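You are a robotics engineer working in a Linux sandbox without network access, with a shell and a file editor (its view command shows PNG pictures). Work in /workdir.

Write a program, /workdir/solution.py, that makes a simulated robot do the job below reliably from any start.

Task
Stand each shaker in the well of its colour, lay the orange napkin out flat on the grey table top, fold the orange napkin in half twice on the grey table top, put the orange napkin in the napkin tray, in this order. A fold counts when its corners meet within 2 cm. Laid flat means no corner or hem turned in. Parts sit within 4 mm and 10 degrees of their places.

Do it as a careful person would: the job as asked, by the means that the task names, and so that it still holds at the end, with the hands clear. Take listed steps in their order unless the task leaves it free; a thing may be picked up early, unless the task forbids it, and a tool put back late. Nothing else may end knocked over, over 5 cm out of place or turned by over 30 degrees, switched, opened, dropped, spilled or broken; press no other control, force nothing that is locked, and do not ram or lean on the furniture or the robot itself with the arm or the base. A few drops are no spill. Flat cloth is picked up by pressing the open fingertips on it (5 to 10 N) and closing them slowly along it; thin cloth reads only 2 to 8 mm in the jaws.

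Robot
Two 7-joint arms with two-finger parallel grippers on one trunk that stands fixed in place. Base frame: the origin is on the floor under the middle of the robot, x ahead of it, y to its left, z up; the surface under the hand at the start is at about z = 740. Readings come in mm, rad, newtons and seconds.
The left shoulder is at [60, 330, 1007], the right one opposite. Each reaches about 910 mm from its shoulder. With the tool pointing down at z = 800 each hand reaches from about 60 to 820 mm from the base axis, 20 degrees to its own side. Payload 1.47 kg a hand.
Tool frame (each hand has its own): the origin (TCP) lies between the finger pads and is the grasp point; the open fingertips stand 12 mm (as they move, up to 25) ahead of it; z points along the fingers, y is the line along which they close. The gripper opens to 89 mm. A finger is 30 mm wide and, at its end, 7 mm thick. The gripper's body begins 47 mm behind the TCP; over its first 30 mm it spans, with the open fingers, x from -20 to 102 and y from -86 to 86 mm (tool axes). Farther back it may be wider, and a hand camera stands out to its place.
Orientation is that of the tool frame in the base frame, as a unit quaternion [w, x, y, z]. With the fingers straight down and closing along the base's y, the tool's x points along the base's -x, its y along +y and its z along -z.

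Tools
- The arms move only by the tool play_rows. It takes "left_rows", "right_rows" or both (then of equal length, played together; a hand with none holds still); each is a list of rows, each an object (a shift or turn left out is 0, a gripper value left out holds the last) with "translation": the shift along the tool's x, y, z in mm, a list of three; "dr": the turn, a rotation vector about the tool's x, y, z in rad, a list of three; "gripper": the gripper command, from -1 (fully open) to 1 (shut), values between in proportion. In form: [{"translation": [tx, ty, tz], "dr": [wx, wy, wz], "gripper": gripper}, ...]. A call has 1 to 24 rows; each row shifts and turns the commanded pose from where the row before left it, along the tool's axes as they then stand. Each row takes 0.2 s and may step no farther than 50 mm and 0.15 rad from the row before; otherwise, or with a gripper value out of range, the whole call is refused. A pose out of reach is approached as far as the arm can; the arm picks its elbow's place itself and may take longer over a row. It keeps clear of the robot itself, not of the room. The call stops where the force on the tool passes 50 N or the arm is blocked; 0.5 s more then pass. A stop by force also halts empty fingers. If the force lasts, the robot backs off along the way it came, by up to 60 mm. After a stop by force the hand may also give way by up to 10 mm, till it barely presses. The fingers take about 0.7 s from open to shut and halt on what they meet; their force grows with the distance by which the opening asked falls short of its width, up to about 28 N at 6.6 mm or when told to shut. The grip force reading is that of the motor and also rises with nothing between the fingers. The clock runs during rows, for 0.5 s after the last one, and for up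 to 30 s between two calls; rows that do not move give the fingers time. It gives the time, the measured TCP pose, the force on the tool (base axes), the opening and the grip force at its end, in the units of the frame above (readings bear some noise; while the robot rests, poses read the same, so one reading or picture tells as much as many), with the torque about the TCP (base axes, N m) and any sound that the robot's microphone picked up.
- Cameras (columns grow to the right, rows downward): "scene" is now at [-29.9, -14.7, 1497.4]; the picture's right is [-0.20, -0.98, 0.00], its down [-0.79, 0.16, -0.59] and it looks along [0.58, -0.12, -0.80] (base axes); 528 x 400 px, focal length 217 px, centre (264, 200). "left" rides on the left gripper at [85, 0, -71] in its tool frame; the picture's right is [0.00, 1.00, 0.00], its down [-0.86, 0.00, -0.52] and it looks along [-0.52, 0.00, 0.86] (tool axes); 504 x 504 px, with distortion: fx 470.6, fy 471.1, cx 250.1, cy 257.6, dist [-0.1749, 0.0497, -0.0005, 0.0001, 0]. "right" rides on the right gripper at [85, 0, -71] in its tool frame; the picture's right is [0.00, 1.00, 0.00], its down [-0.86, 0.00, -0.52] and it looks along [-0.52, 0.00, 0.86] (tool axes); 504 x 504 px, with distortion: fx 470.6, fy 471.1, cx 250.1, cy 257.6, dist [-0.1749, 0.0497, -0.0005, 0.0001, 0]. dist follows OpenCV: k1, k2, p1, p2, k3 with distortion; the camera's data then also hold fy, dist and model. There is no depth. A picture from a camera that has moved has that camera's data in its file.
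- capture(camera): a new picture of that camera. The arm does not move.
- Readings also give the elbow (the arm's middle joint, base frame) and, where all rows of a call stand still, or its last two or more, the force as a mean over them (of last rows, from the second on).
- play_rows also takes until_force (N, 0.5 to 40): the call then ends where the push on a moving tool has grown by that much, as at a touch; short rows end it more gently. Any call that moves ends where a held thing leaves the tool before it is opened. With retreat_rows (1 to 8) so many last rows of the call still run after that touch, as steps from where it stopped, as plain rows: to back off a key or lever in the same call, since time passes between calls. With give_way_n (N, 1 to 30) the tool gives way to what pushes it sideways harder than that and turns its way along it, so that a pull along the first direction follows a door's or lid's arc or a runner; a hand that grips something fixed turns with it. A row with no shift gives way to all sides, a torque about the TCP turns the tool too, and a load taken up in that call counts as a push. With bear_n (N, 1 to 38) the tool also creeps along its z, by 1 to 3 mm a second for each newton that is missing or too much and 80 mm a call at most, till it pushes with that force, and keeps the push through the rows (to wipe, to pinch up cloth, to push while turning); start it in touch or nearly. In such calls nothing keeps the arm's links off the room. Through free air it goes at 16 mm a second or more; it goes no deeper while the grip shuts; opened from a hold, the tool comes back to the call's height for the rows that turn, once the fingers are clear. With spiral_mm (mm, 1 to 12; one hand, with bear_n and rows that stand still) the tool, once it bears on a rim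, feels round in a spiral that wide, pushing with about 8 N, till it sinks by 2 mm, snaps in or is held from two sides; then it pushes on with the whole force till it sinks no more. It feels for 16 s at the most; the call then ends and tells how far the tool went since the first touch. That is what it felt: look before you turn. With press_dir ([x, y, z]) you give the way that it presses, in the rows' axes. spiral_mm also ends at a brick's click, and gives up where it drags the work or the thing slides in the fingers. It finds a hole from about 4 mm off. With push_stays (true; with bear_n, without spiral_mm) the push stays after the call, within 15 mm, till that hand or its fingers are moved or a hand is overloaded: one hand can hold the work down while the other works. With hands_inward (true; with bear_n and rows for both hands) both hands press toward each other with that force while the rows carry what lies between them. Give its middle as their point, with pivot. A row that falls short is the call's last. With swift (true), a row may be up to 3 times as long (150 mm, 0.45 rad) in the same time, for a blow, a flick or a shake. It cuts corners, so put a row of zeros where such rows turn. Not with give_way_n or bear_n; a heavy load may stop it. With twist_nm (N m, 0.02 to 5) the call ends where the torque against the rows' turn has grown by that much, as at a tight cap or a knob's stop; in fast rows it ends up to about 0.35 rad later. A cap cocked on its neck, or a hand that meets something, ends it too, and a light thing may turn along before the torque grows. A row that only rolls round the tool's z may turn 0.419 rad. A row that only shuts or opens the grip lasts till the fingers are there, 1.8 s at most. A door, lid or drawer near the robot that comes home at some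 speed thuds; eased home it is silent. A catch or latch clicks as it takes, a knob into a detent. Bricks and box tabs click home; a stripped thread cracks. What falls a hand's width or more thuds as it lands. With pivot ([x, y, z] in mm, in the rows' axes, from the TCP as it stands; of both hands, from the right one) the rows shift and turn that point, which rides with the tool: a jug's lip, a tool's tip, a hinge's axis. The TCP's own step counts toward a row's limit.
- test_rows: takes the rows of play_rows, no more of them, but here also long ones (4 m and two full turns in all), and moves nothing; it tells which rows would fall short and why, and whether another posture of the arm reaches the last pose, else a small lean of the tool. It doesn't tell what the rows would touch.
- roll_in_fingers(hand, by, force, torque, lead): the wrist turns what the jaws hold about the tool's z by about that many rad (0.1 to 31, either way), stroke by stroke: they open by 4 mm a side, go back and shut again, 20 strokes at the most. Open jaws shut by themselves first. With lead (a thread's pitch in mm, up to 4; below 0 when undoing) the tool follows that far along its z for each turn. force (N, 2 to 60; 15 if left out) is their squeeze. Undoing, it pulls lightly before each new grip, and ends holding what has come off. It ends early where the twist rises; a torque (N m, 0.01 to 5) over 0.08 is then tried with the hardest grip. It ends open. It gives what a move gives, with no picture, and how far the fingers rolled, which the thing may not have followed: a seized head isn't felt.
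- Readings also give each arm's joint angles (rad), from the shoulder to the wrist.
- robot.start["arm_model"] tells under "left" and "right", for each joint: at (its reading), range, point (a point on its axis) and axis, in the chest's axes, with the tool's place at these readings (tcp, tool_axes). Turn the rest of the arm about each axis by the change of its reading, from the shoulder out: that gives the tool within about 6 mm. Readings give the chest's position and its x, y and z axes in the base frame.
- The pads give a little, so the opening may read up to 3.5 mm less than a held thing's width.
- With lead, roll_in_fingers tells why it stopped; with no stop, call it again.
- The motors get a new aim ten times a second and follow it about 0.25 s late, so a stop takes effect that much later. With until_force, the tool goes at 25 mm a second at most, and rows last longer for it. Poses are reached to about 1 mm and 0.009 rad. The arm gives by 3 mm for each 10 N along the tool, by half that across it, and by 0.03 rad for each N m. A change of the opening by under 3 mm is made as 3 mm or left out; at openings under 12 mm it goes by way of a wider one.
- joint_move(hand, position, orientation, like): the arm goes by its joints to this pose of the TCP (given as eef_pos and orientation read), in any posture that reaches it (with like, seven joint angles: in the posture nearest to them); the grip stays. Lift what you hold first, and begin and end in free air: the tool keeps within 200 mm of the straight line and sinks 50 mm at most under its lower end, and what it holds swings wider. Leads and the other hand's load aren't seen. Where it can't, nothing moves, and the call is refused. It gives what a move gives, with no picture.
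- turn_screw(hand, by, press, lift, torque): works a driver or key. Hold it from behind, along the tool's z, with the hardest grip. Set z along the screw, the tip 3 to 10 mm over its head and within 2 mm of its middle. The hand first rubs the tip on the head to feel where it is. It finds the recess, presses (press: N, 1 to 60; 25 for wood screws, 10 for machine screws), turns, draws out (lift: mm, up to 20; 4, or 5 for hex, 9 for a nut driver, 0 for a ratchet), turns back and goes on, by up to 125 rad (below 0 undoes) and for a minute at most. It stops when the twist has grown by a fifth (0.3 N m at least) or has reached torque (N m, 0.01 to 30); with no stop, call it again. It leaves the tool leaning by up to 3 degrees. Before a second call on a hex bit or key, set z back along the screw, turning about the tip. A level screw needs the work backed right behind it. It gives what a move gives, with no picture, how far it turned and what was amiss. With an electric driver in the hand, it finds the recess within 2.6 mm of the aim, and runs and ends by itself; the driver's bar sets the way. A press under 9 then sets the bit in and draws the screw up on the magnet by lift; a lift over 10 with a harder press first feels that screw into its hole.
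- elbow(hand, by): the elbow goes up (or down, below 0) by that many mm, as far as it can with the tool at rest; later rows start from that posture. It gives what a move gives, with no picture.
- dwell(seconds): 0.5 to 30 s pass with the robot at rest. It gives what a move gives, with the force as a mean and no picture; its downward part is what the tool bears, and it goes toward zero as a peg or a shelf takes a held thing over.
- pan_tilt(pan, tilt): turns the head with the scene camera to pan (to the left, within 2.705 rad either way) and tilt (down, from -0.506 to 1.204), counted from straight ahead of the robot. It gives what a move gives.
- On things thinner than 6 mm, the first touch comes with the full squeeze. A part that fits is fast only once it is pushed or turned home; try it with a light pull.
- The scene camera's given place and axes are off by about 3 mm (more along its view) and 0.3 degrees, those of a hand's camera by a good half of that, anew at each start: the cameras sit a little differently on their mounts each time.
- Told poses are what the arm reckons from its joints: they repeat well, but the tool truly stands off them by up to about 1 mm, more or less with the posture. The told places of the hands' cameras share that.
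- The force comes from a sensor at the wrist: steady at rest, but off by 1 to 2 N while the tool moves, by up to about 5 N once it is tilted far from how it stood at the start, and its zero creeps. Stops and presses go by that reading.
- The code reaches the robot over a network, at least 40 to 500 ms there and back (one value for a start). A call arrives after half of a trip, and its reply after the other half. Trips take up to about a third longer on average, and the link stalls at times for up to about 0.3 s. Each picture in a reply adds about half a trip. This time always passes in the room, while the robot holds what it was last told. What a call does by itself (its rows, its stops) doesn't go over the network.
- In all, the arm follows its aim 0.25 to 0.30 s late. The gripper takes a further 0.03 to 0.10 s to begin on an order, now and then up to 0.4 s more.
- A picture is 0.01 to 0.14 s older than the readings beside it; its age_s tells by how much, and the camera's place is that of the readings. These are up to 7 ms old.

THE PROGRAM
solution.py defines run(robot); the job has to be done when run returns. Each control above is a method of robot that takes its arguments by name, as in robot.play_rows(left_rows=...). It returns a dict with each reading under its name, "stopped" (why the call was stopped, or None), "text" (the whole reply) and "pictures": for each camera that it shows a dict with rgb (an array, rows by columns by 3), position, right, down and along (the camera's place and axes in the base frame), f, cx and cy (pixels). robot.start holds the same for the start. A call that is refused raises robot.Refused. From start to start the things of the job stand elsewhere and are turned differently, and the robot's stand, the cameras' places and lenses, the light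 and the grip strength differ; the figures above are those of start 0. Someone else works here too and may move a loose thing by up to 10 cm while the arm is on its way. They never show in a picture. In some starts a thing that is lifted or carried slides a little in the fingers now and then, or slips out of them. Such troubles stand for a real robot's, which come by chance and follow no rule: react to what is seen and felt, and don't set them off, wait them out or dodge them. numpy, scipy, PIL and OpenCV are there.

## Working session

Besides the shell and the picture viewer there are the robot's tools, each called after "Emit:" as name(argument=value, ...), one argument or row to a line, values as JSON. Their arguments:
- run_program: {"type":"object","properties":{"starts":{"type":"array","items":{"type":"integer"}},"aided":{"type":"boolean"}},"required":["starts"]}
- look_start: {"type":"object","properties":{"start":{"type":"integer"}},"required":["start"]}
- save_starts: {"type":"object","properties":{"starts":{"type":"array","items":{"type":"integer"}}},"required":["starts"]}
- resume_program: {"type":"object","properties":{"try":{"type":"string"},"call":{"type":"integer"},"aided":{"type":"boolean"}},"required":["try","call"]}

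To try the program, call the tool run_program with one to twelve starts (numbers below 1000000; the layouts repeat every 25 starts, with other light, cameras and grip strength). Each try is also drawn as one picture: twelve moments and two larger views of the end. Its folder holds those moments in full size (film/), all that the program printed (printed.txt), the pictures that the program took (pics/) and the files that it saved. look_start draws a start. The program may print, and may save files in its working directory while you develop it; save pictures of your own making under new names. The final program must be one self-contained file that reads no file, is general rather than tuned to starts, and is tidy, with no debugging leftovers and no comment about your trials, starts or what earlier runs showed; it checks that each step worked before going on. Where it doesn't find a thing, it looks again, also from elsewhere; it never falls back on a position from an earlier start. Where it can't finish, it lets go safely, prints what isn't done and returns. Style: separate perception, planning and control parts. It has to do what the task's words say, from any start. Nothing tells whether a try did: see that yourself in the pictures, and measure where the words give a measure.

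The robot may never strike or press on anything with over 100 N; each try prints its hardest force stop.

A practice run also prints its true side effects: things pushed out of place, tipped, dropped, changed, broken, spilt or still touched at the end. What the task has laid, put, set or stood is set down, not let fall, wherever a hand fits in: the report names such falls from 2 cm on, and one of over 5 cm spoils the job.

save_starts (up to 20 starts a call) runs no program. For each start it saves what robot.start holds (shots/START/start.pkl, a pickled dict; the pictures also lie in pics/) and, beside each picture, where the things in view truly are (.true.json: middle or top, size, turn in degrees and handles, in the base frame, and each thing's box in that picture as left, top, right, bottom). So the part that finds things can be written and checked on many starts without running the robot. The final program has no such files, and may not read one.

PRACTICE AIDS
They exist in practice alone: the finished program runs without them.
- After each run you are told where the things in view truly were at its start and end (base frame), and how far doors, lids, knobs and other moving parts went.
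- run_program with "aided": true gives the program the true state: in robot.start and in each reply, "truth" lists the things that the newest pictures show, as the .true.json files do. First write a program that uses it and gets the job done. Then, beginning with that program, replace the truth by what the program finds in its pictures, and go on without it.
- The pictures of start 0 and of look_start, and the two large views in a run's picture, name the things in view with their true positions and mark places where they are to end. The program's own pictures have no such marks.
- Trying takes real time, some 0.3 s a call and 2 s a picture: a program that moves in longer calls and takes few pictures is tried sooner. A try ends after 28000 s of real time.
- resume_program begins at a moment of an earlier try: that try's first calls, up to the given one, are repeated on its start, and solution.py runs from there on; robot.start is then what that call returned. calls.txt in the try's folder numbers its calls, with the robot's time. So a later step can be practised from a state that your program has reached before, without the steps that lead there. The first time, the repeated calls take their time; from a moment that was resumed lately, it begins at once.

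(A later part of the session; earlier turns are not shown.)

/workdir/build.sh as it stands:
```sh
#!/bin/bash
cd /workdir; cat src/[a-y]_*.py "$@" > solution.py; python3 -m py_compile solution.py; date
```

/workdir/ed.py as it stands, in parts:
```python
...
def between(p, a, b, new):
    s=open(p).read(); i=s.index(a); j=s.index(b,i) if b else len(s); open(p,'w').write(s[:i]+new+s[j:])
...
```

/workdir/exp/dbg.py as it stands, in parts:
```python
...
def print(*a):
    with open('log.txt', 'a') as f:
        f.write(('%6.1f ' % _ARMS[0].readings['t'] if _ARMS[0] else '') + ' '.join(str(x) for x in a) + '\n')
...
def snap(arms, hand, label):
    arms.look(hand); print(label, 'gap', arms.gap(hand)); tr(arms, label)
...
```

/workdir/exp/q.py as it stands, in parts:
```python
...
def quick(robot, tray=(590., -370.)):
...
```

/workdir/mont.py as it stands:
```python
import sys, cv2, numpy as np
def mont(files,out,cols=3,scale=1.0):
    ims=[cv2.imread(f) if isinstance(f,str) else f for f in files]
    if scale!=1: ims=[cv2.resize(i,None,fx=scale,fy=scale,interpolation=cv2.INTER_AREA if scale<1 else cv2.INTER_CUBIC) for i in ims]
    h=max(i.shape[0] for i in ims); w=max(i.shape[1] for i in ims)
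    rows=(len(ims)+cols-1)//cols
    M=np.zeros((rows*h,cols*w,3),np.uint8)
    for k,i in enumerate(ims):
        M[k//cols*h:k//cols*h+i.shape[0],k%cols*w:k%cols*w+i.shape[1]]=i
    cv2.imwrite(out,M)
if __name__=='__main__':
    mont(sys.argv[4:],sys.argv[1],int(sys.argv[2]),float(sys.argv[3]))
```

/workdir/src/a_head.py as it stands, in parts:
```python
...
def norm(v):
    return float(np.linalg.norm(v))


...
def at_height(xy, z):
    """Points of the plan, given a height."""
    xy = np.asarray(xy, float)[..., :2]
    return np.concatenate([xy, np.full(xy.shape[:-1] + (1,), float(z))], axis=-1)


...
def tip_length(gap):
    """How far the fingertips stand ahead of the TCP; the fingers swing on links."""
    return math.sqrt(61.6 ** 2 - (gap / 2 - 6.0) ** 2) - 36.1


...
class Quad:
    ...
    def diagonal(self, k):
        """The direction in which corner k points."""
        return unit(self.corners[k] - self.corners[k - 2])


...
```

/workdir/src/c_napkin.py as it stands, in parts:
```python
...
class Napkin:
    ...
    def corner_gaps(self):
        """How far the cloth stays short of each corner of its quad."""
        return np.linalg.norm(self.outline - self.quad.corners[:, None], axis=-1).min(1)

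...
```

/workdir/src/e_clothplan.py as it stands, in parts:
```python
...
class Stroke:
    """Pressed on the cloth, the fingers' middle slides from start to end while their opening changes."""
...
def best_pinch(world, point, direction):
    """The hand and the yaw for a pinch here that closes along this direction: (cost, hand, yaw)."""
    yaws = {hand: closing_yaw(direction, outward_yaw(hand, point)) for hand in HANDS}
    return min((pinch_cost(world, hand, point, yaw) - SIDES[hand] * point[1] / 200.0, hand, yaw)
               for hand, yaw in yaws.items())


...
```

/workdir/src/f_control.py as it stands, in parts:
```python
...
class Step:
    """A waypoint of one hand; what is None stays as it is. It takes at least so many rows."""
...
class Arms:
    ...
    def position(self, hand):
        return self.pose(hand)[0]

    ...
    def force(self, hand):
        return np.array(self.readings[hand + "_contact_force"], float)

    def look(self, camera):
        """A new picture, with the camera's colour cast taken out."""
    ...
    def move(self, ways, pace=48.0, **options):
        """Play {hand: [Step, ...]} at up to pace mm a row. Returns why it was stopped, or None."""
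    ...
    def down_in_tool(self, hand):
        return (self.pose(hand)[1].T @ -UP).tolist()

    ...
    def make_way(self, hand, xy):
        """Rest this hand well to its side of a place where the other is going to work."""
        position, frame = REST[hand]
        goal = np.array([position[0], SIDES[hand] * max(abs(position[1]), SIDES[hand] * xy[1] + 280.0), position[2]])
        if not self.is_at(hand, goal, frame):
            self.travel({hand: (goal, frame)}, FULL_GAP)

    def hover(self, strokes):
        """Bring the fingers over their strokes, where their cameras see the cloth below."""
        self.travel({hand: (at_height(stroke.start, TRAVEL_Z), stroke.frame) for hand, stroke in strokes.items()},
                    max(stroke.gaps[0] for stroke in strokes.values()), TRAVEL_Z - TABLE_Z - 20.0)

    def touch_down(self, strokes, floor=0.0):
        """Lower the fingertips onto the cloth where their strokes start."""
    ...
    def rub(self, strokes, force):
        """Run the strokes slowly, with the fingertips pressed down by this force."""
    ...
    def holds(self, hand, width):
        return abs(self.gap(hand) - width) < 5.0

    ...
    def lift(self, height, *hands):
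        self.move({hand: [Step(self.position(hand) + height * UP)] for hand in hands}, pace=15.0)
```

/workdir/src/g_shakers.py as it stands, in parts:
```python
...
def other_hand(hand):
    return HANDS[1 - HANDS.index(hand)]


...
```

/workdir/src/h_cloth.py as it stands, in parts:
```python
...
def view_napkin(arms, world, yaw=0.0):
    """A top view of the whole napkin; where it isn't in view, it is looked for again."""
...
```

```bash
cd /workdir && cat src/b_percep.py; cat ed.py; cat last.sh; cat exp/q.py
```

```text
# ======================================================================================================
# Perception
# ======================================================================================================

SURVEY_GRID = Grid((130, -700), (1120, 560), 2.0)
HUE_BANDS = {"red": (-20, 10), "yellow": (40, 62), "green": (80, 150), "blue": (198, 240)}
PAINT = {"red": (0.62, 0.20, 0.17), "yellow": (0.76, 0.62, 0.20), "green": (0.27, 0.45, 0.23),
         "black": (0.20, 0.20, 0.20), "blue": (0.21, 0.36, 0.58), "wood": (0.62, 0.43, 0.25)}


class Picture:
    """A camera's picture with its geometry; a hand's own fingers are masked."""

    def __init__(self, data, tool=None, gap=FULL_GAP):
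        self.rgb = np.asarray(data["rgb"], np.float32) / 255.0
        self.place = np.array(data["position"], float)
        self.axes = np.array([data["right"], data["down"], data["along"]], float)
        self.focal = np.array([data["f"], data.get("fy", data["f"])], float)
        self.centre = np.array([data["cx"], data["cy"]], float)
        self.lens = np.array(data.get("dist", np.zeros(5)), float)
        self.clear = np.ones(self.rgb.shape[:2], np.uint8)
        if tool is not None:
            self._mask_fingers(*tool, gap)

    def _mask_fingers(self, position, frame, gap):
        for low, high in gripper_boxes(gap)[:6]:
            corners = np.array(np.meshgrid(*zip(low - 1.0, high + 1.0))).reshape(3, -1).T
            pixels = self.project(position + corners @ frame.T)
            cv2.fillConvexPoly(self.clear, cv2.convexHull(pixels.astype(np.int32)), 0)

    def project(self, points):
        local = (np.asarray(points, float) - self.place) @ self.axes.T
        x, y = np.moveaxis(np.clip(local[..., :2] / np.maximum(local[..., 2:], 1.0), -3, 3), -1, 0)
        k1, k2, p1, p2, k3 = self.lens
        r2 = x * x + y * y
        gain = 1 + r2 * (k1 + r2 * (k2 + r2 * k3))
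        bent = np.stack([x * gain + 2 * p1 * x * y + p2 * (r2 + 2 * x * x),
                         y * gain + p1 * (r2 + 2 * y * y) + 2 * p2 * x * y], -1)
        return bent * self.focal + self.centre

    def sample(self, points):
        """The colours at an array of points (rows by columns by 3), and where they are in view."""
        pixels = self.project(points).astype(np.float32)
        colours = cv2.remap(self.rgb, pixels, None, cv2.INTER_LINEAR, borderMode=cv2.BORDER_REPLICATE)
        return colours, cv2.remap(self.clear, pixels, None, cv2.INTER_NEAREST) > 0

    def top_view(self, grid, z):
        return self.sample(at_height(grid.xy, z))

    def slide(self, point, z):
        """The point at height z on the same line of sight."""
        ray = np.asarray(point) - self.place
        return self.place + ray * ((z - self.place[2]) / ray[..., 2:])

    def seen_from(self, origin, axes):
        """The same picture, with its geometry given in another frame; axes holds that frame's axes as rows."""
        other = copy.copy(self)
        other.place, other.axes = axes @ (self.place - origin), self.axes @ axes.T
        return other

    def table_tint(self):
        """The colour that the grey table shows in this picture, with brightness 1."""
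        colours, seen = self.top_view(Grid((340, -380), (900, 340), 8.0), TABLE_Z)
        colours = colours[seen]
        _, saturation, value = hsv(colours)
        tint = np.median(colours[(saturation < 0.33) & (value > 0.2) & (value < 0.97)], axis=0)
        return tint / tint.mean()


def hsv(colours):
    """Hue (degrees, -60 to 300), saturation and value."""
    colours = np.asarray(colours, np.float32)
    converted = cv2.cvtColor(colours.reshape(-1, 1, 3), cv2.COLOR_RGB2HSV).reshape(colours.shape)
    return (converted[..., 0] + 60) % 360 - 60, converted[..., 1], converted[..., 2]


def paint_mask(colours, name):
    hue, saturation, value = hsv(colours)
    low, high = HUE_BANDS[name]
    return (hue > low) & (hue < high) & (saturation > 0.3) & (value > 0.08)


def wood_mask(colours):
    hue, saturation, _ = hsv(colours)
    return (hue > 24) & (hue < 42) & (saturation > 0.25)


def mosaic(pictures, grid, z):
    """A top view from several pictures; each cell comes from the camera most nearly above it."""
    colours = np.zeros(grid.shape + (3,), np.float32)
    best = np.full(grid.shape, np.inf)
    for picture in pictures:
        view, seen = picture.top_view(grid, z)
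        slant = np.linalg.norm(grid.xy - picture.place[:2], axis=-1) / (picture.place[2] - z)
        better = seen & (slant < best)
        colours[better], best[better] = view[better], slant[better]
    return colours, np.isfinite(best)


def peak_offset(score, row, column):
    """The offset of a peak from its cell, by a parabola along each axis."""
    if not (0 < row < score.shape[0] - 1 and 0 < column < score.shape[1] - 1):
        return np.zeros(2)
    before = np.array([score[row - 1, column], score[row, column - 1]])
    after = np.array([score[row + 1, column], score[row, column + 1]])
    return 0.5 * (after - before) / np.maximum(2 * score[row, column] - before - after, 1e-6)


# ---- shakers -----------------------------------------------------------------------------------------

def cap_holes(turn):
    return np.array([np.zeros(2)] + [CAP_HOLE_CIRCLE * heading(turn + k * math.pi / 3) for k in range(6)])


def find_caps(picture, grid, z, threshold=0.6):
    """Upright caps at about height z, known by their seven holes: a list of (score, centre, turn)."""
    colours, seen = picture.top_view(grid, z)
    blur = max(0.9, 1.1 * (picture.place[2] - z) / picture.focal[0])
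    grey = np.log(colours.mean(-1) + 0.05)
    grey -= cv2.GaussianBlur(grey, (0, 0), 3.0 / grid.step)
    half = int(round(9.8 / grid.step))
    patch = Grid.around((0, 0), half * grid.step, grid.step).xy
    turns = np.arange(8) * math.pi / 24
    scores = []
    for turn in turns:
        spots = np.exp(-((patch[:, :, None] - cap_holes(turn)) ** 2).sum(-1) / (2 * blur ** 2)).sum(-1)
        scores.append(np.pad(cv2.matchTemplate(grey, -spots.astype(np.float32), cv2.TM_CCOEFF_NORMED), half))
    score = np.max(scores, axis=0) * (ndimage.distance_transform_edt(seen) * grid.step > CAP_HOLE_CIRCLE + 1)
    peaks = (score > threshold) & (score == ndimage.maximum_filter(score, int(24 / grid.step)))
    return sorted(((float(score[r, c]), grid.place((r, c) + peak_offset(score, r, c)),
                    turns[np.argmax([s[r, c] for s in scores])]) for r, c in np.argwhere(peaks)),
                  key=lambda cap: -cap[0])


def measure_cap(picture, near, within):
    """A cap's centre in space from a close picture; its range follows from the size of the hole pattern."""
    caps = find_caps(picture, Grid.around(near, within + 12, 0.5), near[2], 0.45)
    if not caps:
        return None
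    _, centre, turn = caps[0]
    holes = []
    for hole in centre + cap_holes(turn):
        for _ in range(3):
            patch = Grid.around(hole, 2.6, 0.2)
            grey = picture.top_view(patch, near[2])[0].mean(-1)
            weight = np.maximum(0.75 * np.percentile(grey, 70) + 0.25 * grey.min() - grey, 0) + 1e-9
            hole = (patch.xy * weight[..., None]).sum((0, 1)) / weight.sum()
        holes.append(hole)
    centre = np.mean(holes, axis=0)
    size = np.linalg.norm(holes[1:] - centre, axis=1).mean() / CAP_HOLE_CIRCLE
    return picture.place + (at_height(centre, near[2]) - picture.place) / size


def body_colours(picture, cap, others):
    """The mean colour of the side that an upright shaker turns to the camera, and the weight of that view."""
    toward = picture.place - cap
    slant = norm(toward[:2]) / norm(toward)
    rim = np.array([cap[:2] + SHAKER_RADIUS * heading(azimuth(toward) + a) for a in np.linspace(-0.5, 0.5, 5)])
    points = np.array([at_height(rim, cap[2] - depth) for depth in np.linspace(21, 41, 6)])
    colours, seen = picture.sample(points)
    for other in others:
        for z in np.linspace(cap[2] - 41, other[2], 6):
            crossing = picture.slide(points, z)[..., :2]
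            seen &= (np.linalg.norm(crossing - other[:2], axis=-1) > SHAKER_RADIUS + 3) | (points[..., 2] > z)
    if seen.mean() < 0.3 or slant < 0.25:
        return np.ones(3), 0.0
    return np.median(colours[seen], axis=0), seen.mean() * slant ** 2


def colour_costs(colour):
    """How badly a shaker's colour fits each name of COLOURS."""
    hue, saturation, _ = (float(part[0]) for part in hsv([colour]))
    costs = []
    for name in COLOURS:
        if name == "black":
            costs.append(saturation - 0.2)
        else:
            off = math.radians(hue - float(hsv([PAINT[name]])[0][0]))
            costs.append(0.2 - saturation * (2 * math.exp(-(wrap(off) / 0.6) ** 2) - 1))
    return np.array(costs)


def name_shakers(pictures, caps, known):
    """Give the caps their colours' names; known tells where each colour has last stood."""
    costs = np.zeros((len(caps), len(COLOURS)))
    for index, cap in enumerate(caps):
        views = [body_colours(picture, cap, caps[:index] + caps[index + 1:]) for picture in pictures]
        costs[index] = sum(colour_costs(colour) * weight for colour, weight in views) / (sum(w for _, w in views) + 1e-3)
        costs[index] -= [name in known and norm(known[name][:2] - cap[:2]) < 12.0 for name in COLOURS]
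    return {COLOURS[k]: caps[i] for i, k in zip(*linear_sum_assignment(costs)) if costs[i, k] < 0.5}


def standing_caps(pictures, table, stand):
    """The caps of all upright shakers in these pictures, each from the view most nearly above it."""
    found = []
    for picture in pictures:
        for _, xy, _ in find_caps(picture, Grid.around(picture.place, 290, 0.8), TABLE_Z + SHAKER_HEIGHT, 0.65):
            cap = at_height(xy, TABLE_Z + SHAKER_HEIGHT)
            if stand.distance(cap) < 0:
                cap = picture.slide(cap, WELL_FLOOR + SHAKER_HEIGHT)
            if table.margin(cap) > 0:
                found.append((norm(cap[:2] - picture.place[:2]), cap))
    caps = []
    for _, cap in sorted(found, key=lambda entry: entry[0]):
        if all(norm(cap[:2] - other[:2]) > 25 for other in caps):
            caps.append(cap)
    return caps


def find_lying(pictures, colour, table, stand):
    """A shaker that lies on its side, known by its filling, or None. Which end is the cap is left open."""
    best_score, best = 0.5, None
    patch = Grid.around((0, 0), 45, 1.5).xy
    for picture in pictures:
        grid = Grid.around(picture.place, 300, 1.5)
        colours, seen = picture.top_view(grid, TABLE_Z + SHAKER_RADIUS)
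        value = hsv(colours)[2]
        filling = value < 0.5 * np.median(value[seen]) if colour == "black" else paint_mask(colours, colour)
        on_stand = picture.slide(at_height(grid.xy, TABLE_Z + SHAKER_RADIUS), STAND_TOP)[..., :2]
        filling &= seen & (np.linalg.norm(on_stand - well_of(stand, colour), axis=-1) > RING_RADIUS + 2)
        usable = ndimage.minimum_filter(seen, 45, mode="constant") & (table.margin(grid.xy) > 10)
        for yaw in np.radians(np.arange(0, 180, 4)):
            depth = Slab(np.zeros(2), yaw, FILLING_SIZE, 0.0).distance(patch)
            inside, around = depth < -1.0, (depth > 1.0) & (depth < 8.0)
            score = usable * cv2.filter2D(filling.astype(np.float32), -1, inside / inside.sum() - around / around.sum())
            if score.max() > best_score:
                best_score = score.max()
                centre = at_height(grid.place(np.unravel_index(score.argmax(), score.shape)), TABLE_Z + SHAKER_RADIUS)
                raised = picture.slide(centre, STAND_TOP + SHAKER_RADIUS)
                centre = raised if stand.distance(raised) < 0 else centre
                best = Slab(centre[:2], float(yaw), (SHAKER_HEIGHT + 10, 2 * SHAKER_RADIUS), centre[2] + SHAKER_RADIUS)
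    return best


def lying_cap(picture, shaker):
    """The centre of the cap's face, if the picture shows one at the end to which this lying shaker points."""
    axis = at_height(heading(shaker.yaw), 0.0)
    axes = np.array([UP, np.cross(axis, UP), axis])
    face = at_height(shaker.point(SHAKER_HEIGHT / 2), shaker.top - SHAKER_RADIUS)
    caps = find_caps(picture.seen_from(face, axes), Grid.around((0, 0), 28, 0.5), 0.0, 0.55)
    return picture.slide(face + caps[0][1] @ axes[:2], face[2])[:2] if caps else None


# ---- stand and tray ----------------------------------------------------------------------------------

def find_stand(pictures):
    """The stand, known by its row of coloured rings, or None."""
    grid = SURVEY_GRID
    colours, seen = mosaic(pictures, grid, STAND_TOP)
    radius = np.linalg.norm(Grid.around((0, 0), 26, grid.step).xy, axis=-1)
    ring = ((radius > WELL_RADIUS) & (radius < RING_RADIUS)).astype(np.float32)
    fits = {name: cv2.filter2D((paint_mask(colours, name) & seen).astype(np.float32), -1, ring / ring.sum())
            for name in HUE_BANDS}
    yaws = np.radians(np.arange(0, 360, 1.5))
    axes = np.stack([np.cos(yaws), np.sin(yaws)], -1)
    best_score, best = 1.3, None
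    for anchor in ("yellow", "green", "blue"):
        fit = fits[anchor]
        for cell in np.argwhere((fit > 0.25) & (fit == ndimage.maximum_filter(fit, 9)))[:40]:
            centres = grid.place(cell) - axes * (COLOURS.index(anchor) - 2) * WELL_PITCH
            each = np.array([grid.read(fits[name], centres + axes * (COLOURS.index(name) - 2) * WELL_PITCH)
                             for name in fits])
            score = np.sort(each, axis=0)[:-1].sum(0) + 0.5 * each.max(0)
            k = int(score.argmax())
            if score[k] > best_score:
                best_score, best = score[k], Slab(centres[k], float(yaws[k]), STAND_SIZE, STAND_TOP)
    return best


def measure_ring(picture, near, colour):
    """The centre of a well's ring from its outer edge, or None if too little of that is in view."""
    angles = np.linspace(0, 2 * math.pi, 90, endpoint=False)
    rays = np.stack([np.cos(angles), np.sin(angles)], -1)
    contrast = unit(np.subtract(PAINT["wood"], PAINT[colour]) - 0.5 * np.mean(np.subtract(PAINT["wood"], PAINT[colour])))
    centre = np.array(near[:2], float)
    for spread in (4.5, 2.5, 1.5):
        radii = RING_RADIUS + np.arange(-spread - 1, spread + 1.01, 0.25)
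        colours, seen = picture.sample(at_height(centre + rays[:, None] * radii[:, None], STAND_TOP))
        slope = ndimage.gaussian_filter1d(colours @ contrast, 2.0, axis=1, order=1)[:, 4:-4]
        edge, strength = radii[4:-4][slope.argmax(1)], slope.max(1)
        usable = seen.all(1) & (strength > 0.3 * np.percentile(strength, 80))
        terms = np.column_stack([rays, np.ones(len(rays))])
        fit = np.zeros(3)
        for scale in (spread, spread / 2, spread / 4, 0.4):
            weight = usable / (1 + ((edge - RING_RADIUS - terms @ fit) / scale) ** 2)
            fit = np.linalg.lstsq(np.vstack([terms * weight[:, None], [0, 0, 3.0]]),
                                  np.append((edge - RING_RADIUS) * weight, 0), rcond=None)[0]
        centre += fit[:2]
    agreeing = usable & (np.abs(edge - RING_RADIUS - terms @ fit) < 0.6)
    return centre if agreeing.mean() > 0.4 and abs(fit[2]) < 1.2 else None


def find_tray(pictures, table):
    """The tray, known as a wooden square with a rim that stands on the grey table, or None."""
    grid = SURVEY_GRID
    colours, seen = mosaic(pictures, grid, TRAY_RIM)
    wood = ndimage.binary_opening(wood_mask(colours) & seen & (table.margin(grid.xy) > 0), iterations=2)
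    inner = cv2.distanceTransform(ndimage.binary_fill_holes(wood).astype(np.uint8), cv2.DIST_L2, 5) * grid.step
    labels, count = ndimage.label(inner > 0.3 * TRAY_SIZE[0])
    for label in range(1, count + 1):
        core = grid.xy[labels == label]
        centre, size, degrees = cv2.minAreaRect(core.astype(np.float32))
        if max(abs(side - 0.4 * TRAY_SIZE[0]) for side in size) < 22:
            return Slab(np.array(centre), wrap(math.radians(degrees), math.pi / 2), TRAY_SIZE, TRAY_RIM)
    return None


# ---- table -------------------------------------------------------------------------------------------

@dataclass
class Table:
    """The grey top, between its front edge and the wall."""
    inward: np.ndarray
    front: float

    def to_wall(self, xy):
        return self.front + TABLE_DEPTH - np.asarray(xy)[..., :2] @ self.inward

    def margin(self, xy):
        return np.minimum(self.to_wall(xy), TABLE_DEPTH - self.to_wall(xy))


def find_table(pictures):
    """The table by its front edge, the first long straight line toward the robot at which the grey ends; or None."""
    grid = SURVEY_GRID
    colours, seen = mosaic(pictures, grid, TABLE_Z)
    colours = cv2.GaussianBlur(colours, (0, 0), 0.8)
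    _, saturation, value = hsv(colours)
    grey = seen & (saturation < 0.16) & (value > 0.5 * np.median(value[seen]))
    logs = np.log(colours + 0.02)
    change = np.roll(logs, 2, 0) - np.roll(logs, -2, 0)
    sharp = np.abs(change).max(-1) + 3 * np.ptp(change, axis=-1) > 0.2
    points = grid.xy[sharp & np.roll(grey, -5, 0) & np.roll(grey, -12, 0) & np.roll(seen, 3, 0)]
    bins = np.arange(140.0, 400.0, 2.0)
    lines = []
    for skew in np.radians(np.arange(-12, 12.1, 0.5)):
        votes = ndimage.uniform_filter1d(np.histogram(points @ heading(skew), bins)[0].astype(float), 3)
        lines += [(votes[k], bins[k] + 1, skew) for k in np.flatnonzero(votes > 30)]
    if not lines:
        return None
    farthest = max(offset for votes, offset, _ in lines if votes > 0.6 * max(lines)[0])
    _, offset, skew = max(line for line in lines if line[1] > farthest - 10)
    return Table(heading(skew), offset)


def sub(p, a, b, n=1):
    s=open(p).read(); assert s.count(a)>=1, (p,a); open(p,'w').write(s.replace(a,b) if n==0 else s.replace(a,b,n))
def between(p, a, b, new):
    s=open(p).read(); i=s.index(a); j=s.index(b,i) if b else len(s); open(p,'w').write(s[:i]+new+s[j:])
H,B,C,D,E,F,G,K=['/workdir/src/'+n for n in 'a_head.py b_percep.py c_napkin.py d_plan.py e_clothplan.py f_control.py g_shakers.py h_cloth.py'.split()]
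#!/bin/bash
# last.sh nruns npics nlines: logs and last pictures of the last runs
cd /workdir; date; ds=$(ls -d runs/* | tail -${1:-1})
for d in $ds; do echo $d; sed 's/array//g; s/, */,/g; s/  */ /g; s/(\[ */[/g; s/\])/]/g' $d/log.txt | grep -v -E "= plan_|without_cam| rub " | sed -E 's/ mid \[.*//' | cut -c1-200 | tail -${3:-20}; done
python3 - ${2:-4} $ds <<'PY'
import sys,glob,cv2,numpy as np,os
n=int(sys.argv[1]); rows=[]; W=min(n,6) if n%6==0 or n<6 else 4; S=300 if W<=4 else 250
for d in sys.argv[2:]:
    fs=[f for f in sorted(glob.glob(d+'/pics/*.png'))][-n:]
    ims=[]
    for f in fs:
        im=cv2.imread(f); im=im[70:430,72:432].copy() if im.shape[0]>450 else cv2.resize(im[130:310,174:354],(360,360),interpolation=cv2.INTER_CUBIC)
        cv2.putText(im,d[5:8]+' '+os.path.basename(f)[:-4],(3,15),0,.5,(255,0,0),1); ims.append(cv2.resize(im,(S,S),interpolation=cv2.INTER_AREA))
    while len(ims)%W: ims.append(np.zeros_like(ims[0]))
    rows+=[np.hstack(ims[i:i+W]) for i in range(0,len(ims),W)]
cv2.imwrite('m0.png',np.vstack(rows))
PY
import os
SPY = False
RUN = int(os.path.basename(os.getcwd())[:3]) if os.path.basename(os.getcwd())[:3].isdigit() else 0
def quick(robot, tray=(590., -370.)):
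    arms, world = Arms(robot), World()
    world.table = Table(heading(0.0), 222.0); world.tray = Slab(np.array(tray), 0.0, TRAY_SIZE, TRAY_RIM)
    world.stand = Slab(np.array([673., -102]), -1.59, STAND_SIZE, STAND_TOP)
    world.bare = np.minimum(world.table.margin(SURVEY_GRID.xy), world.tray.distance(SURVEY_GRID.xy))
    world.napkin, world.folds = np.array([400., -108]), 1
    world.work_area = Slab(np.array([410., -108]), 0.0, (273, 273), TABLE_Z)
    arms.tints = {h: np.ones(3, np.float32) for h in HANDS}
    return arms, world
def snap(arms, hand, label):
    arms.look(hand); print(label, 'gap', arms.gap(hand)); tr(arms, label)
```

```bash
cd /workdir && cp -r src src_bak7 && ls runs/057_start13/ && ls runs/057_start12 runs/057_start22 | tr '\n' ' '; python3 mont.py m0.png 7 0.6 $(ls runs/057_start13/n*[0-9].png | head -21)
```

```text
calls.txt
film
film.png
log.txt
n0143.png
n0150c.png
n0169c.png
n0212.png
n0233.png
n0256.png
n0281.png
n0286c.png
n0298c.png
n0338.png
n0375.png
n0413.png
n0434.png
n0441c.png
n0454c.png
n0492.png
n0532.png
n0572.png
n0574.png
n0598.png
n0604c.png
n0616c.png
n0653.png
n0692.png
n0712.png
pics
printed.txt
solution.py
runs/057_start12: calls.txt film film.png log.txt n0155.png n0158c.png n0189.png n0192c.png n0219.png n0223c.png n0254.png n0261c.png n0274c.png n0318.png n0322c.png n0349.png n0356c.png n0369c.png n0411.png n0415c.png n0442.png n0449c.png n0463c.png n0500.png n0505c.png n0535.png n0538c.png n0567.png n0570c.png n0600.png n0604c.png n0634.png n0637c.png n0666.png n0673c.png n0687c.png n0723.png n0727c.png n0756.png n0759c.png pics printed.txt solution.py  runs/057_start22: calls.txt film film.png log.txt n0159.png n0162c.png n0194.png n0200c.png n0214c.png n0263.png n0270c.png n0282c.png n0326.png n0329c.png n0358.png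 n0365c.png n0378c.png n0411.png n0418c.png n0429c.png n0469.png n0475c.png n0487c.png n0525.png n0546.png n0565.png n0579.png n0585c.png n0597c.png n0636.png n0672.png n0712.png n0726.png n0728c.png n0757.png n0763c.png n0775c.png pics printed.txt solution.py 
```

View /workdir/m0.png

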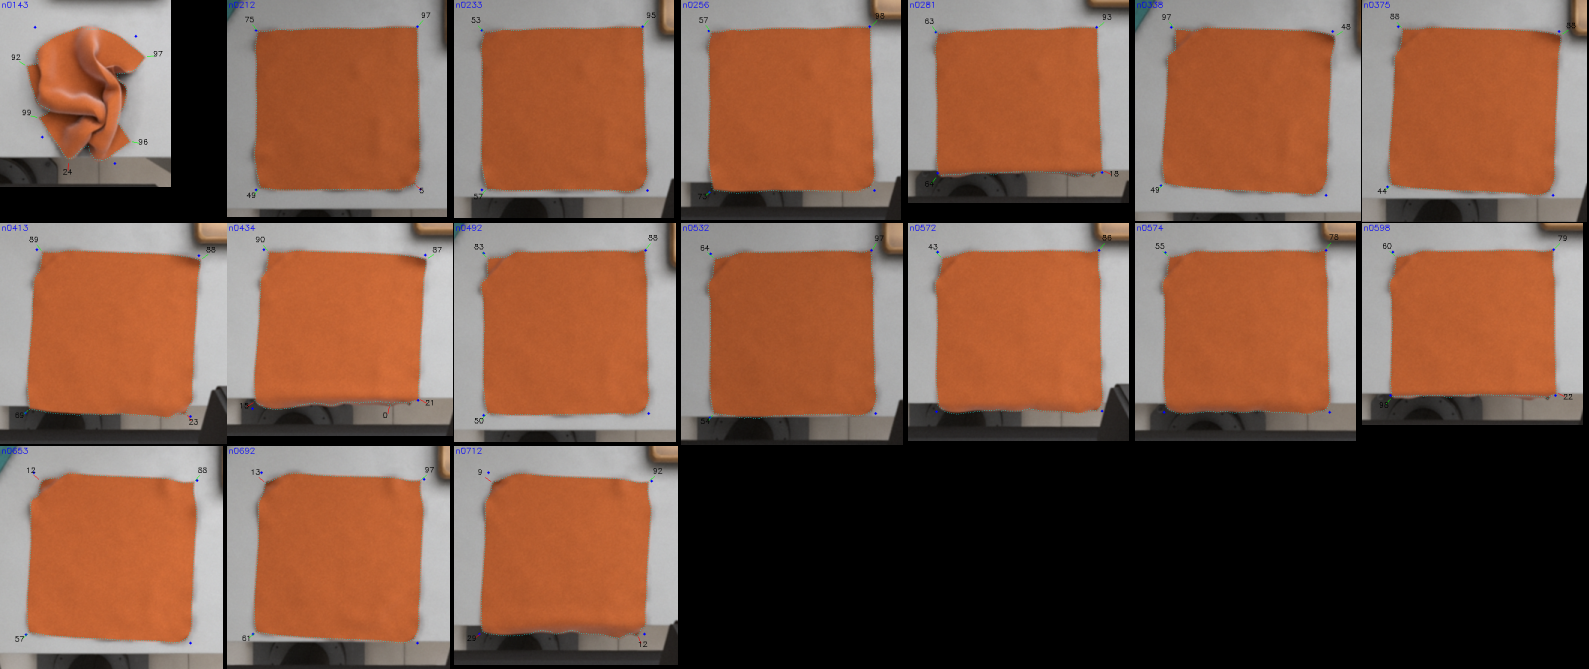

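```bash
cd /workdir && for s in 13 14 10 16 21 9; do echo == $s; grep -A1 -E "n0[0-9]+\.png" runs/057_start$s/log.txt | grep -v '^--' | sed -n 3,4p | cut -c1-260; done; sed -n '/hang_and_lay/,$p' runs/057_start13/log.txt | head -40 | cut -c1-220; ls runs/057_start13/pics | tr '\n' ' '
```

```text
== 13
 212.8    n0212.png area 0.976  len [271.1 268.2 265.6 273.9] gaps [13.8  2.2  4.1  8.4] rag 9.7 rum 0 mid [387.6 -92.7] [([524, -225], 0.97), ([517, 40], 0.75), ([257, 36], 0.5)]
 212.8    TRUTH  [[255, 34, 741], [263, -224, 748], [525, -229, 741], [510, 33, 763]] 0.98 763.0 sides [258, 262, 263, 256] diag 377 357
== 14
 201.4    n0201.png area 0.981  len [261.9 275.5 274.7 268. ] gaps [ 3.4 12.1  9.4  1.9] rag 8.6 rum 17 mid [ 403.5 -117.1] [([281, -258], 0.98), ([263, 13], 0.97)]
 201.4    TRUTH  [[261, 15, 741], [281, -256, 743], [542, -229, 741], [530, 21, 741]] 0.97 751.0 sides [272, 262, 250, 269] diag 372 372
== 10
 218.6    n0218.png area 0.973  len [268.9 269.1 264.3 273.1] gaps [11.9  2.   0.6  6.9] rag 8.7 rum 0 mid [ 416.2 -106.8] [([554, -240], 1.0), ([547, 30], 0.95), ([280, 21], 0.65)]
 218.6    TRUTH  [[282, 21, 744], [298, -239, 749], [558, -242, 741], [543, 25, 761]] 0.97 761.0 sides [261, 260, 268, 262] diag 381 360
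== 16
 272.5    n0272.png area 0.971  len [268.7 269.3 266.5 271.5] gaps [ 5.9  3.1  0.6 13.3] rag 9.8 rum 0 mid [ 413.5 -102.4] [([288, -235], 0.66), ([552, -235], 0.98), ([543, 33], 1.0), ([283, 22], 0.29)]
 272.5    TRUTH  [[283, 26, 741], [289, -236, 748], [553, -237, 741], [546, 34, 741]] 0.98 752.0 sides [262, 264, 271, 263] diag 377 373
== 21
 254.6    n0254.png area 0.973  len [268.8 271.  262.3 273.8] gaps [ 5.7  2.9  5.7 10.1] rag 9.3 rum 0 mid [392.  -90.5] [([269, -230], 0.73), ([533, -217], 0.95), ([515, 47], 0.74), ([249, 27], 0.97)]
 254.6    TRUTH  [[247, 28, 743], [270, -228, 755], [536, -218, 741], [513, 45, 757]] 0.98 757.0 sides [257, 267, 264, 267] diag 380 365
== 9
 267.1    n0267.png area 0.635  len [253.6 196.1 246.3 184.5] gaps [21.5 21.1  1.3  2.6] rag 15.9 rum 2155 mid [403.  -79.4] [([548, -131], 0.31), ([512, 30], 1.0), ([269, 13], 0.85)]
 267.1    TRUTH  [[269, 10, 748], [356, -184, 742], [513, -150, 774], [513, 30, 741]] 0.63 774.0 sides [213, 164, 183, 245] diag 293 265
 143.8 > hang_and_lay call 94 []
 146.4 > take_corner call 95 ['left', -0.20487032386039505]
 150.7    n0150c.png area 0.151 cut len [161.  111.7 135.3  86.1] gaps [34.8  0.9  3.9  3.4] rag 16.9 rum 1216 mid [ 288.6 -297.9] [([287, -255], 0.93)]
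 158.1    rub ('l', (46.0, 0.0), array([ 279.7, -294.6,  766.6]), 1.6, array([0.2, 1.8, 7.7]))
 160.6    carry ('l', array([-0.1,  0.2,  0.7]), 1.6)
 160.6 > take_corner call 102 ['right', -0.18399666584312424]
 169.6    n0169c.png area 0.119 cut len [104.7  78.3 124.7  80.1] gaps [10.1  0.4  2.6 16.4] rag 15.6 rum 1659 mid [ 277.7 -353.6] [([246, -405], 0.98)]
 178.8    rub ('r', (46.0, 0.0), array([ 250.1, -389.5,  766.2]), 2.0, array([-0.2, -0.4,  7.8]))
 184.0    carry ('l', array([ 0.3,  0.9, -0.5]), 1.6) ('r', array([ 1.8,  0. , -1.1]), 2.0)
 192.8 = pull_taut 225.675
 195.4    carry ('l', array([-0.2,  1. , -1.3]), 1.6) ('r', array([-0.3,  0.4,  0.7]), 2.0)
 201.9    carry ('l', array([-0.2,  0.8,  1.5]), 1.6) ('r', array([-0.9,  0.6,  1.2]), 2.0)
 208.3    rub ('l', (0.0, 48.0), array([262.7,  30.6, 763.8]), 48.4, array([-0.5, -0.2,  6.6])) ('r', (0.0, 48.0), array([ 262.1, -229.5,  764.1]), 48.0, array([0. , 1.2, 5.7]))
 212.8    n0212.png area 0.976  len [271.1 268.2 265.6 273.9] gaps [13.8  2.2  4.1  8.4] rag 9.7 rum 0 mid [387.6 -92.7] [([524, -225], 0.97), ([517, 40], 0.75), ([257, 36], 0.5)]
 212.8    TRUTH  [[255, 34, 741], [263, -224, 748], [525, -229, 741], [510, 33, 763]] 0.98 763.0 sides [258, 262, 263, 256] diag 377 357
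 212.8 > smooth_corner call 127 []
 223.2    rub ('r', (16.0, 70.0), array([ 276.9, -207.8,  759.8]), 70.6, array([-0.1,  0.5,  5.6]))
 224.3 > smooth_corner call 133 []
 228.0 Trying again: the napkin has been moved
 228.0 > let_go call 135 []
 233.4    n0233.png area 0.983  len [272.8 267.3 265.9 275.6] gaps [11.4  1.5  5.5  8.5] rag 7.6 rum 0 mid [ 367.7 -112.1] [([505, -243], 0.96), ([496, 20], 0.54), ([235, 16], 0.57)]
 233.4    TRUTH  [[234, 14, 741], [241, -245, 750], [506, -248, 741], [491, 14, 763]] 0.98 763.0 sides [259, 265, 263, 258] diag 378 360
 233.4 > smooth_corner call 139 []
 243.7    rub ('r', (16.0, 70.0), array([ 255.2, -229.2,  759.9]), 70.6, array([0.1, 0.4, 6.2]))
 244.8 > smooth_corner call 145 []
 250.7 Trying again: the napkin has been moved
 250.7 > let_go call 148 []
 256.8    n0256.png area 0.989  len [272.6 267.4 269.7 274.9] gaps [10.1  1.7  5.6  7.4] rag 6.8 rum 100 mid [ 341.6 -137.9] [([480, -270], 0.98), ([471, -6], 0.58), ([208, -7], 0.74)]
 256.8    TRUTH  [[209, -12, 740], [214, -271, 749], [480, -274, 741], [466, -12, 763]] 0.98 763.0 sides [259, 266, 263, 258] diag 377 362
 256.8 > smooth_corner call 152 []
 267.7    rub ('r', (16.0, 70.0), array([ 230.5, -254.4,  759. ]), 70.6, array([0. , 1. , 5.5]))
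 268.4    STOPPED stopped in row 1 (right hand): the arm was blocked (arm near the robot's body); the commanded pose is now the measured one
 268.4 > smooth_corner call 158 []
 274.7 Trying again: the napkin has been moved
 274.7 > let_go call 161 []
 281.0    n0281.png area 0.876  len [242.5 267.9 235.2 274.1] gaps [2.3 1.9 5.2 0.4] rag 5.5 rum 18 mid [ 335.9 -156.8] [([458, -289], 0.93), ([449, -24], 0.63), ([211, -23], 0.65)]
 281.0    TRUTH  [[207, -33, 710], [205, -292, 719], [460, -292, 741], [444, -30, 763]] 0.89 763.0 sides [259, 256, 263, 243] diag 363 357
 281.0 = plan_spread Spread(corners={'left': Corner(tip=array([448.6, -23.8]), outward=array([0.8, 0.7]), quality=0.6341914179468547, along=521, bared=41.0), 'right': Corner(tip=array([ 457.6, -288.8]), outward=array([ 0
 281.0 > hang_and_lay call 165 []
 283.6 > take_corner call 166 ['left', -0.8567526807774155]
000_left.json 000_left.png 000_right.json 000_right.png 000_scene.json 000_scene.png 004_scene.json 004_scene.png 006_left.json 006_left.png 007_right.json 007_right.png 010_left.json 010_left.png 011_right.json 011_right.png 015_right.json 015_right.png 020_right.json 020_right.png 022_right.json 022_right.png 033_right.json 033_right.png 039_right.json 039_right.png 041_right.json 041_right.png 052_right.json 052_right.png 057_right.json 057_right.png 060_right.json 060_right.png 071_right.json 071_right.png 076_right.json 076_right.png 078_right.json 078_right.png 089_right.json 089_right.png 094_right.json 094_right.png 096_right.json 096_right.png 106_scene.json 106_scene.png 108_left.json 108_left.png 109_right.json 109_right.png 111_left.json 111_left.png 112_right.json 112_right.png 115_right.json 115_right.png 119_left.json 119_left.png 133_right.json 133_right.png 157_right.json 157_right.png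 160_right.json 160_right.png 168_right.json 168_right.png 172_right.json 172_right.png 176_right.json 176_right.png 185_left.json 185_left.png 189_right.json 189_right.png 192_right.json 192_right.png 201_left.json 201_left.png 205_right.json 205_right.png 210_left.json 210_left.png 219_right.json 219_right.png 239_right.json 239_right.png 242_right.json 242_right.png 250_right.json 250_right.png 262_right.json 262_right.png 265_right.json 265_right.png 272_right.json 272_right.png 284_right.json 284_right.png 288_right.json 288_right.png 295_right.json 295_right.png 299_right.json 299_right.png 304_left.json 304_left.png 312_right.json 312_right.png 331_right.json 331_right.png 334_right.json 334_right.png 342_left.json 342_left.png 354_right.json 354_right.png 357_right.json 357_right.png 366_left.json 366_left.png 378_right.json 378_right.png 380_right.json 380_right.png 383_right.json 383_right.png 391_left.json 391_left.png 395_right.json 395_right.png 400_left.json 400_left.png 408_right.json 408_right.png 425_right.json 425_right.png 428_right.json 428_right.png 435_right.json 435_right.png 447_right.json 447_right.png 450_right.json 450_right.png 457_right.json 457_right.png 462_right.json 462_right.png 465_right.json 465_right.png 472_right.json 472_right.png 482_scene.json 482_scene.png 
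```

```bash
cd /workdir && python3 - <<'EOF'
from ed import *
between(F, "    def rub(self", "    def holds(self", '''    def rub(self, strokes, force):
        """Run the strokes slowly, with the fingertips pressed down by this force."""
        count = math.ceil(max(max(abs(s.gaps[1] - s.gaps[0]), norm(s.end - s.start)) for s in strokes.values()) / 6.5)
        ways = {hand: [Step(rows=4)] for hand in strokes}
        for (hand, stroke), share in product(strokes.items(), np.linspace(0, 1, count + 1)[1:]):
            gap = np.interp(share, (0, 1), stroke.gaps)
            # Opening fingers draw back, so the hand follows them down. A row that only works the grip
            # would last till the fingers stand still, hence the slight rise.
            rise = 0.02 * count * share - max(tip_length(stroke.gaps[0]) - tip_length(gap), 0.0)
            ways[hand].append(Step(self.position(hand) + at_height(share * (stroke.end - stroke.start), rise), gap=gap))
        self.move({hand: way + [Step(rows=4)] for hand, way in ways.items()}, bear_n=force, press_dir=self.down_in_tool(next(iter(strokes))))

''')
EOF
cat > exp/e60.py <<'EOF'
def run(robot):
    arms, world = quick(robot)
    world.folds = 0
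    for rep in range(2):
        napkin = view_napkin(arms, world)
        for k in range(4):
            if napkin.corner_gaps()[k] < 4.5: continue
            corner, outward = napkin.quad.corners[k], napkin.quad.diagonal(k)
            D = 48.0
            cost, hand, yaw = best_pinch(world, corner - D / 2 * outward, outward)
            inner, gaps = corner - D * outward, (13.0, D + 2)
            stroke = {hand: Stroke(inner + gaps[0] / 2 * outward, inner + gaps[1] / 2 * outward, yaw, gaps, -(0.02, 0.01)[rep] * outward)}
            print('corner', k, corner, hand, yaw)
            arms.make_way(other_hand(hand), corner)
            arms.hover(stroke)
            arms.touch_down(stroke)
            arms.look(hand)
            arms.rub(stroke, 8.0)
            snap(arms, hand, 'rubbed')
            arms.lift(25.0, hand)
            snap(arms, hand, 'lifted')
    view_napkin(arms, world)
EOF
./build.sh exp/dbg.py exp/q.py exp/e60.py
```

```text
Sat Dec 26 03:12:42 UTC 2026
```

Emit:
resume_program(
  try="057_start13",
  call=126,
  aided=true,
)

```text
start 13: the program ran to its end; ended at 277 s after 45 calls; force stops 0; side effects: none; picture: runs/058_start13/film.png
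truly, at the start (base frame, mm): cruet stand middle [666.0, -106.0, 751.0], turned -89.0 degrees; paprika shaker middle [597.0, -65.0, 772.0], turned 80.0 degrees; garlic shaker middle [850.0, -23.0, 772.0], turned -172.0 degrees; parsley shaker middle [552.0, -5.0, 772.0], turned -111.0 degrees; pepper shaker middle [538.0, -84.0, 772.0], turned 167.0 degrees; sea salt shaker middle [530.0, -156.0, 772.0], turned -71.0 degrees; orange napkin middle [321.0, -336.0, 754.0], its own corners [[287.0, -253.0, 741.0], [248.0, -407.0, 743.0], [388.0, -432.0, 741.0], [374.0, -232.0, 741.0]], 41% lying open; grey table top top [580.0, 175.0, 740.0], turned 90.0 degrees; napkin tray top [590.0, -370.0, 745.0], turned -90.0 degrees; teal t-shirt middle [491.0, 310.0, 742.0], its own corners (two of the hem, then the upper outer ends) [[259.0, 144.0, 742.0], [259.0, 477.0, 742.0], [606.0, 563.0, 743.0], [606.0, 58.0, 743.0]], the middle of its top edge [694.0, 310.0, 742.0], 100% lying open; napkin tray middle [590.0, -370.0, 752.0], turned -90.0 degrees
truly, at the end (base frame, mm): cruet stand middle [666.0, -106.0, 751.0], turned -89.0 degrees; paprika shaker middle [665.0, 6.0, 780.0], turned 84.0 degrees; orange napkin middle [390.0, -90.0, 741.0], its own corners [[248.0, 42.0, 741.0], [255.0, -229.0, 746.0], [529.0, -225.0, 741.0], [514.0, 41.0, 760.0]], 98% lying open; grey table top top [580.0, 175.0, 740.0], turned 90.0 degrees; napkin tray top [590.0, -370.0, 745.0], turned -90.0 degrees; teal t-shirt middle [491.0, 310.0, 742.0], its own corners (two of the hem, then the upper outer ends) [[259.0, 144.0, 742.0], [259.0, 477.0, 742.0], [606.0, 563.0, 743.0], [606.0, 58.0, 743.0]], the middle of its top edge [694.0, 310.0, 742.0], 100% lying open
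```

```bash
cd /workdir && ./last.sh 1 18 40
```

```text
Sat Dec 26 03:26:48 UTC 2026
runs/058_start13
 214.5 n0214.png area 0.983 len [273.6 269.7 265.4 273.5] gaps [ 5.5 3. 13.5 9.9] rag 9.4 rum 0
 214.5 TRUTH [[252,33,741],[259,-231,750],[526,-225,741],[499,30,763]] 0.98 763.0 sides [264,267,257,248] diag 376 355
 214.5 corner 0 [ 253. -229.2] right -0.7627502157903211
 224.3 rubbed gap 51.1
 224.3 TRUTH rubbed [[249,30,741],[249,-241,740],[525,-227,741],[496,28,763]] 0.98 763.0 sides [271,276,258,248] diag 377 366
 225.6 lifted gap 49.9
 225.6 TRUTH lifted [[249,30,741],[250,-238,746],[524,-227,741],[496,27,763]] 0.98 763.0 sides [268,274,256,248] diag 376 362
 225.6 corner 2 [516.5 46.6] left -0.7627502157903207
 238.4 rubbed gap 51.1
 238.4 TRUTH rubbed [[249,31,741],[252,-234,746],[524,-228,741],[521,48,740]] 0.99 746.0 sides [265,272,276,273] diag 378 390
 239.7 lifted gap 49.9
 239.7 TRUTH lifted [[249,31,741],[252,-234,746],[524,-228,741],[509,37,760]] 0.98 760.0 sides [265,272,266,261] diag 378 374
 239.7 corner 3 [251.1 44.4] right 0.8003491867392747
 253.2 rubbed gap 49.9
 253.2 TRUTH rubbed [[244,39,741],[252,-233,746],[525,-228,741],[509,37,760]] 0.99 760.0 sides [272,273,266,266] diag 388 373
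 254.5 lifted gap 49.5
 254.5 TRUTH lifted [[244,39,741],[252,-233,746],[525,-228,741],[509,37,760]] 0.99 760.0 sides [272,273,266,266] diag 388 373
 257.3 n0257.png area 0.993 len [272. 271.3 267.8 272.3] gaps [1.7 3. 4.5 2.2] rag 4.5 rum 0
 257.3 TRUTH [[244,39,741],[252,-233,746],[525,-228,741],[509,37,760]] 0.99 760.0 sides [272,273,266,266] diag 388 373
 257.3 corner 2 [517.2 46.1] left -0.765540983698981
 271.1 rubbed gap 51.5
 271.1 TRUTH rubbed [[248,42,741],[255,-229,746],[529,-226,741],[526,50,740]] 0.99 746.0 sides [271,274,276,278] diag 388 389
 273.1 lifted gap 49.9
 273.1 TRUTH lifted [[248,42,741],[255,-229,746],[529,-225,741],[514,41,760]] 0.98 760.0 sides [271,274,267,267] diag 388 374
 276.7 n0276.png area 0.995 len [272.7 271.2 270.1 270.4] gaps [1.5 2.9 3.9 1.9] rag 4.0 rum 0
 276.7 TRUTH [[248,42,741],[255,-229,746],[529,-225,741],[514,41,760]] 0.98 760.0 sides [271,274,267,267] diag 388 374
```

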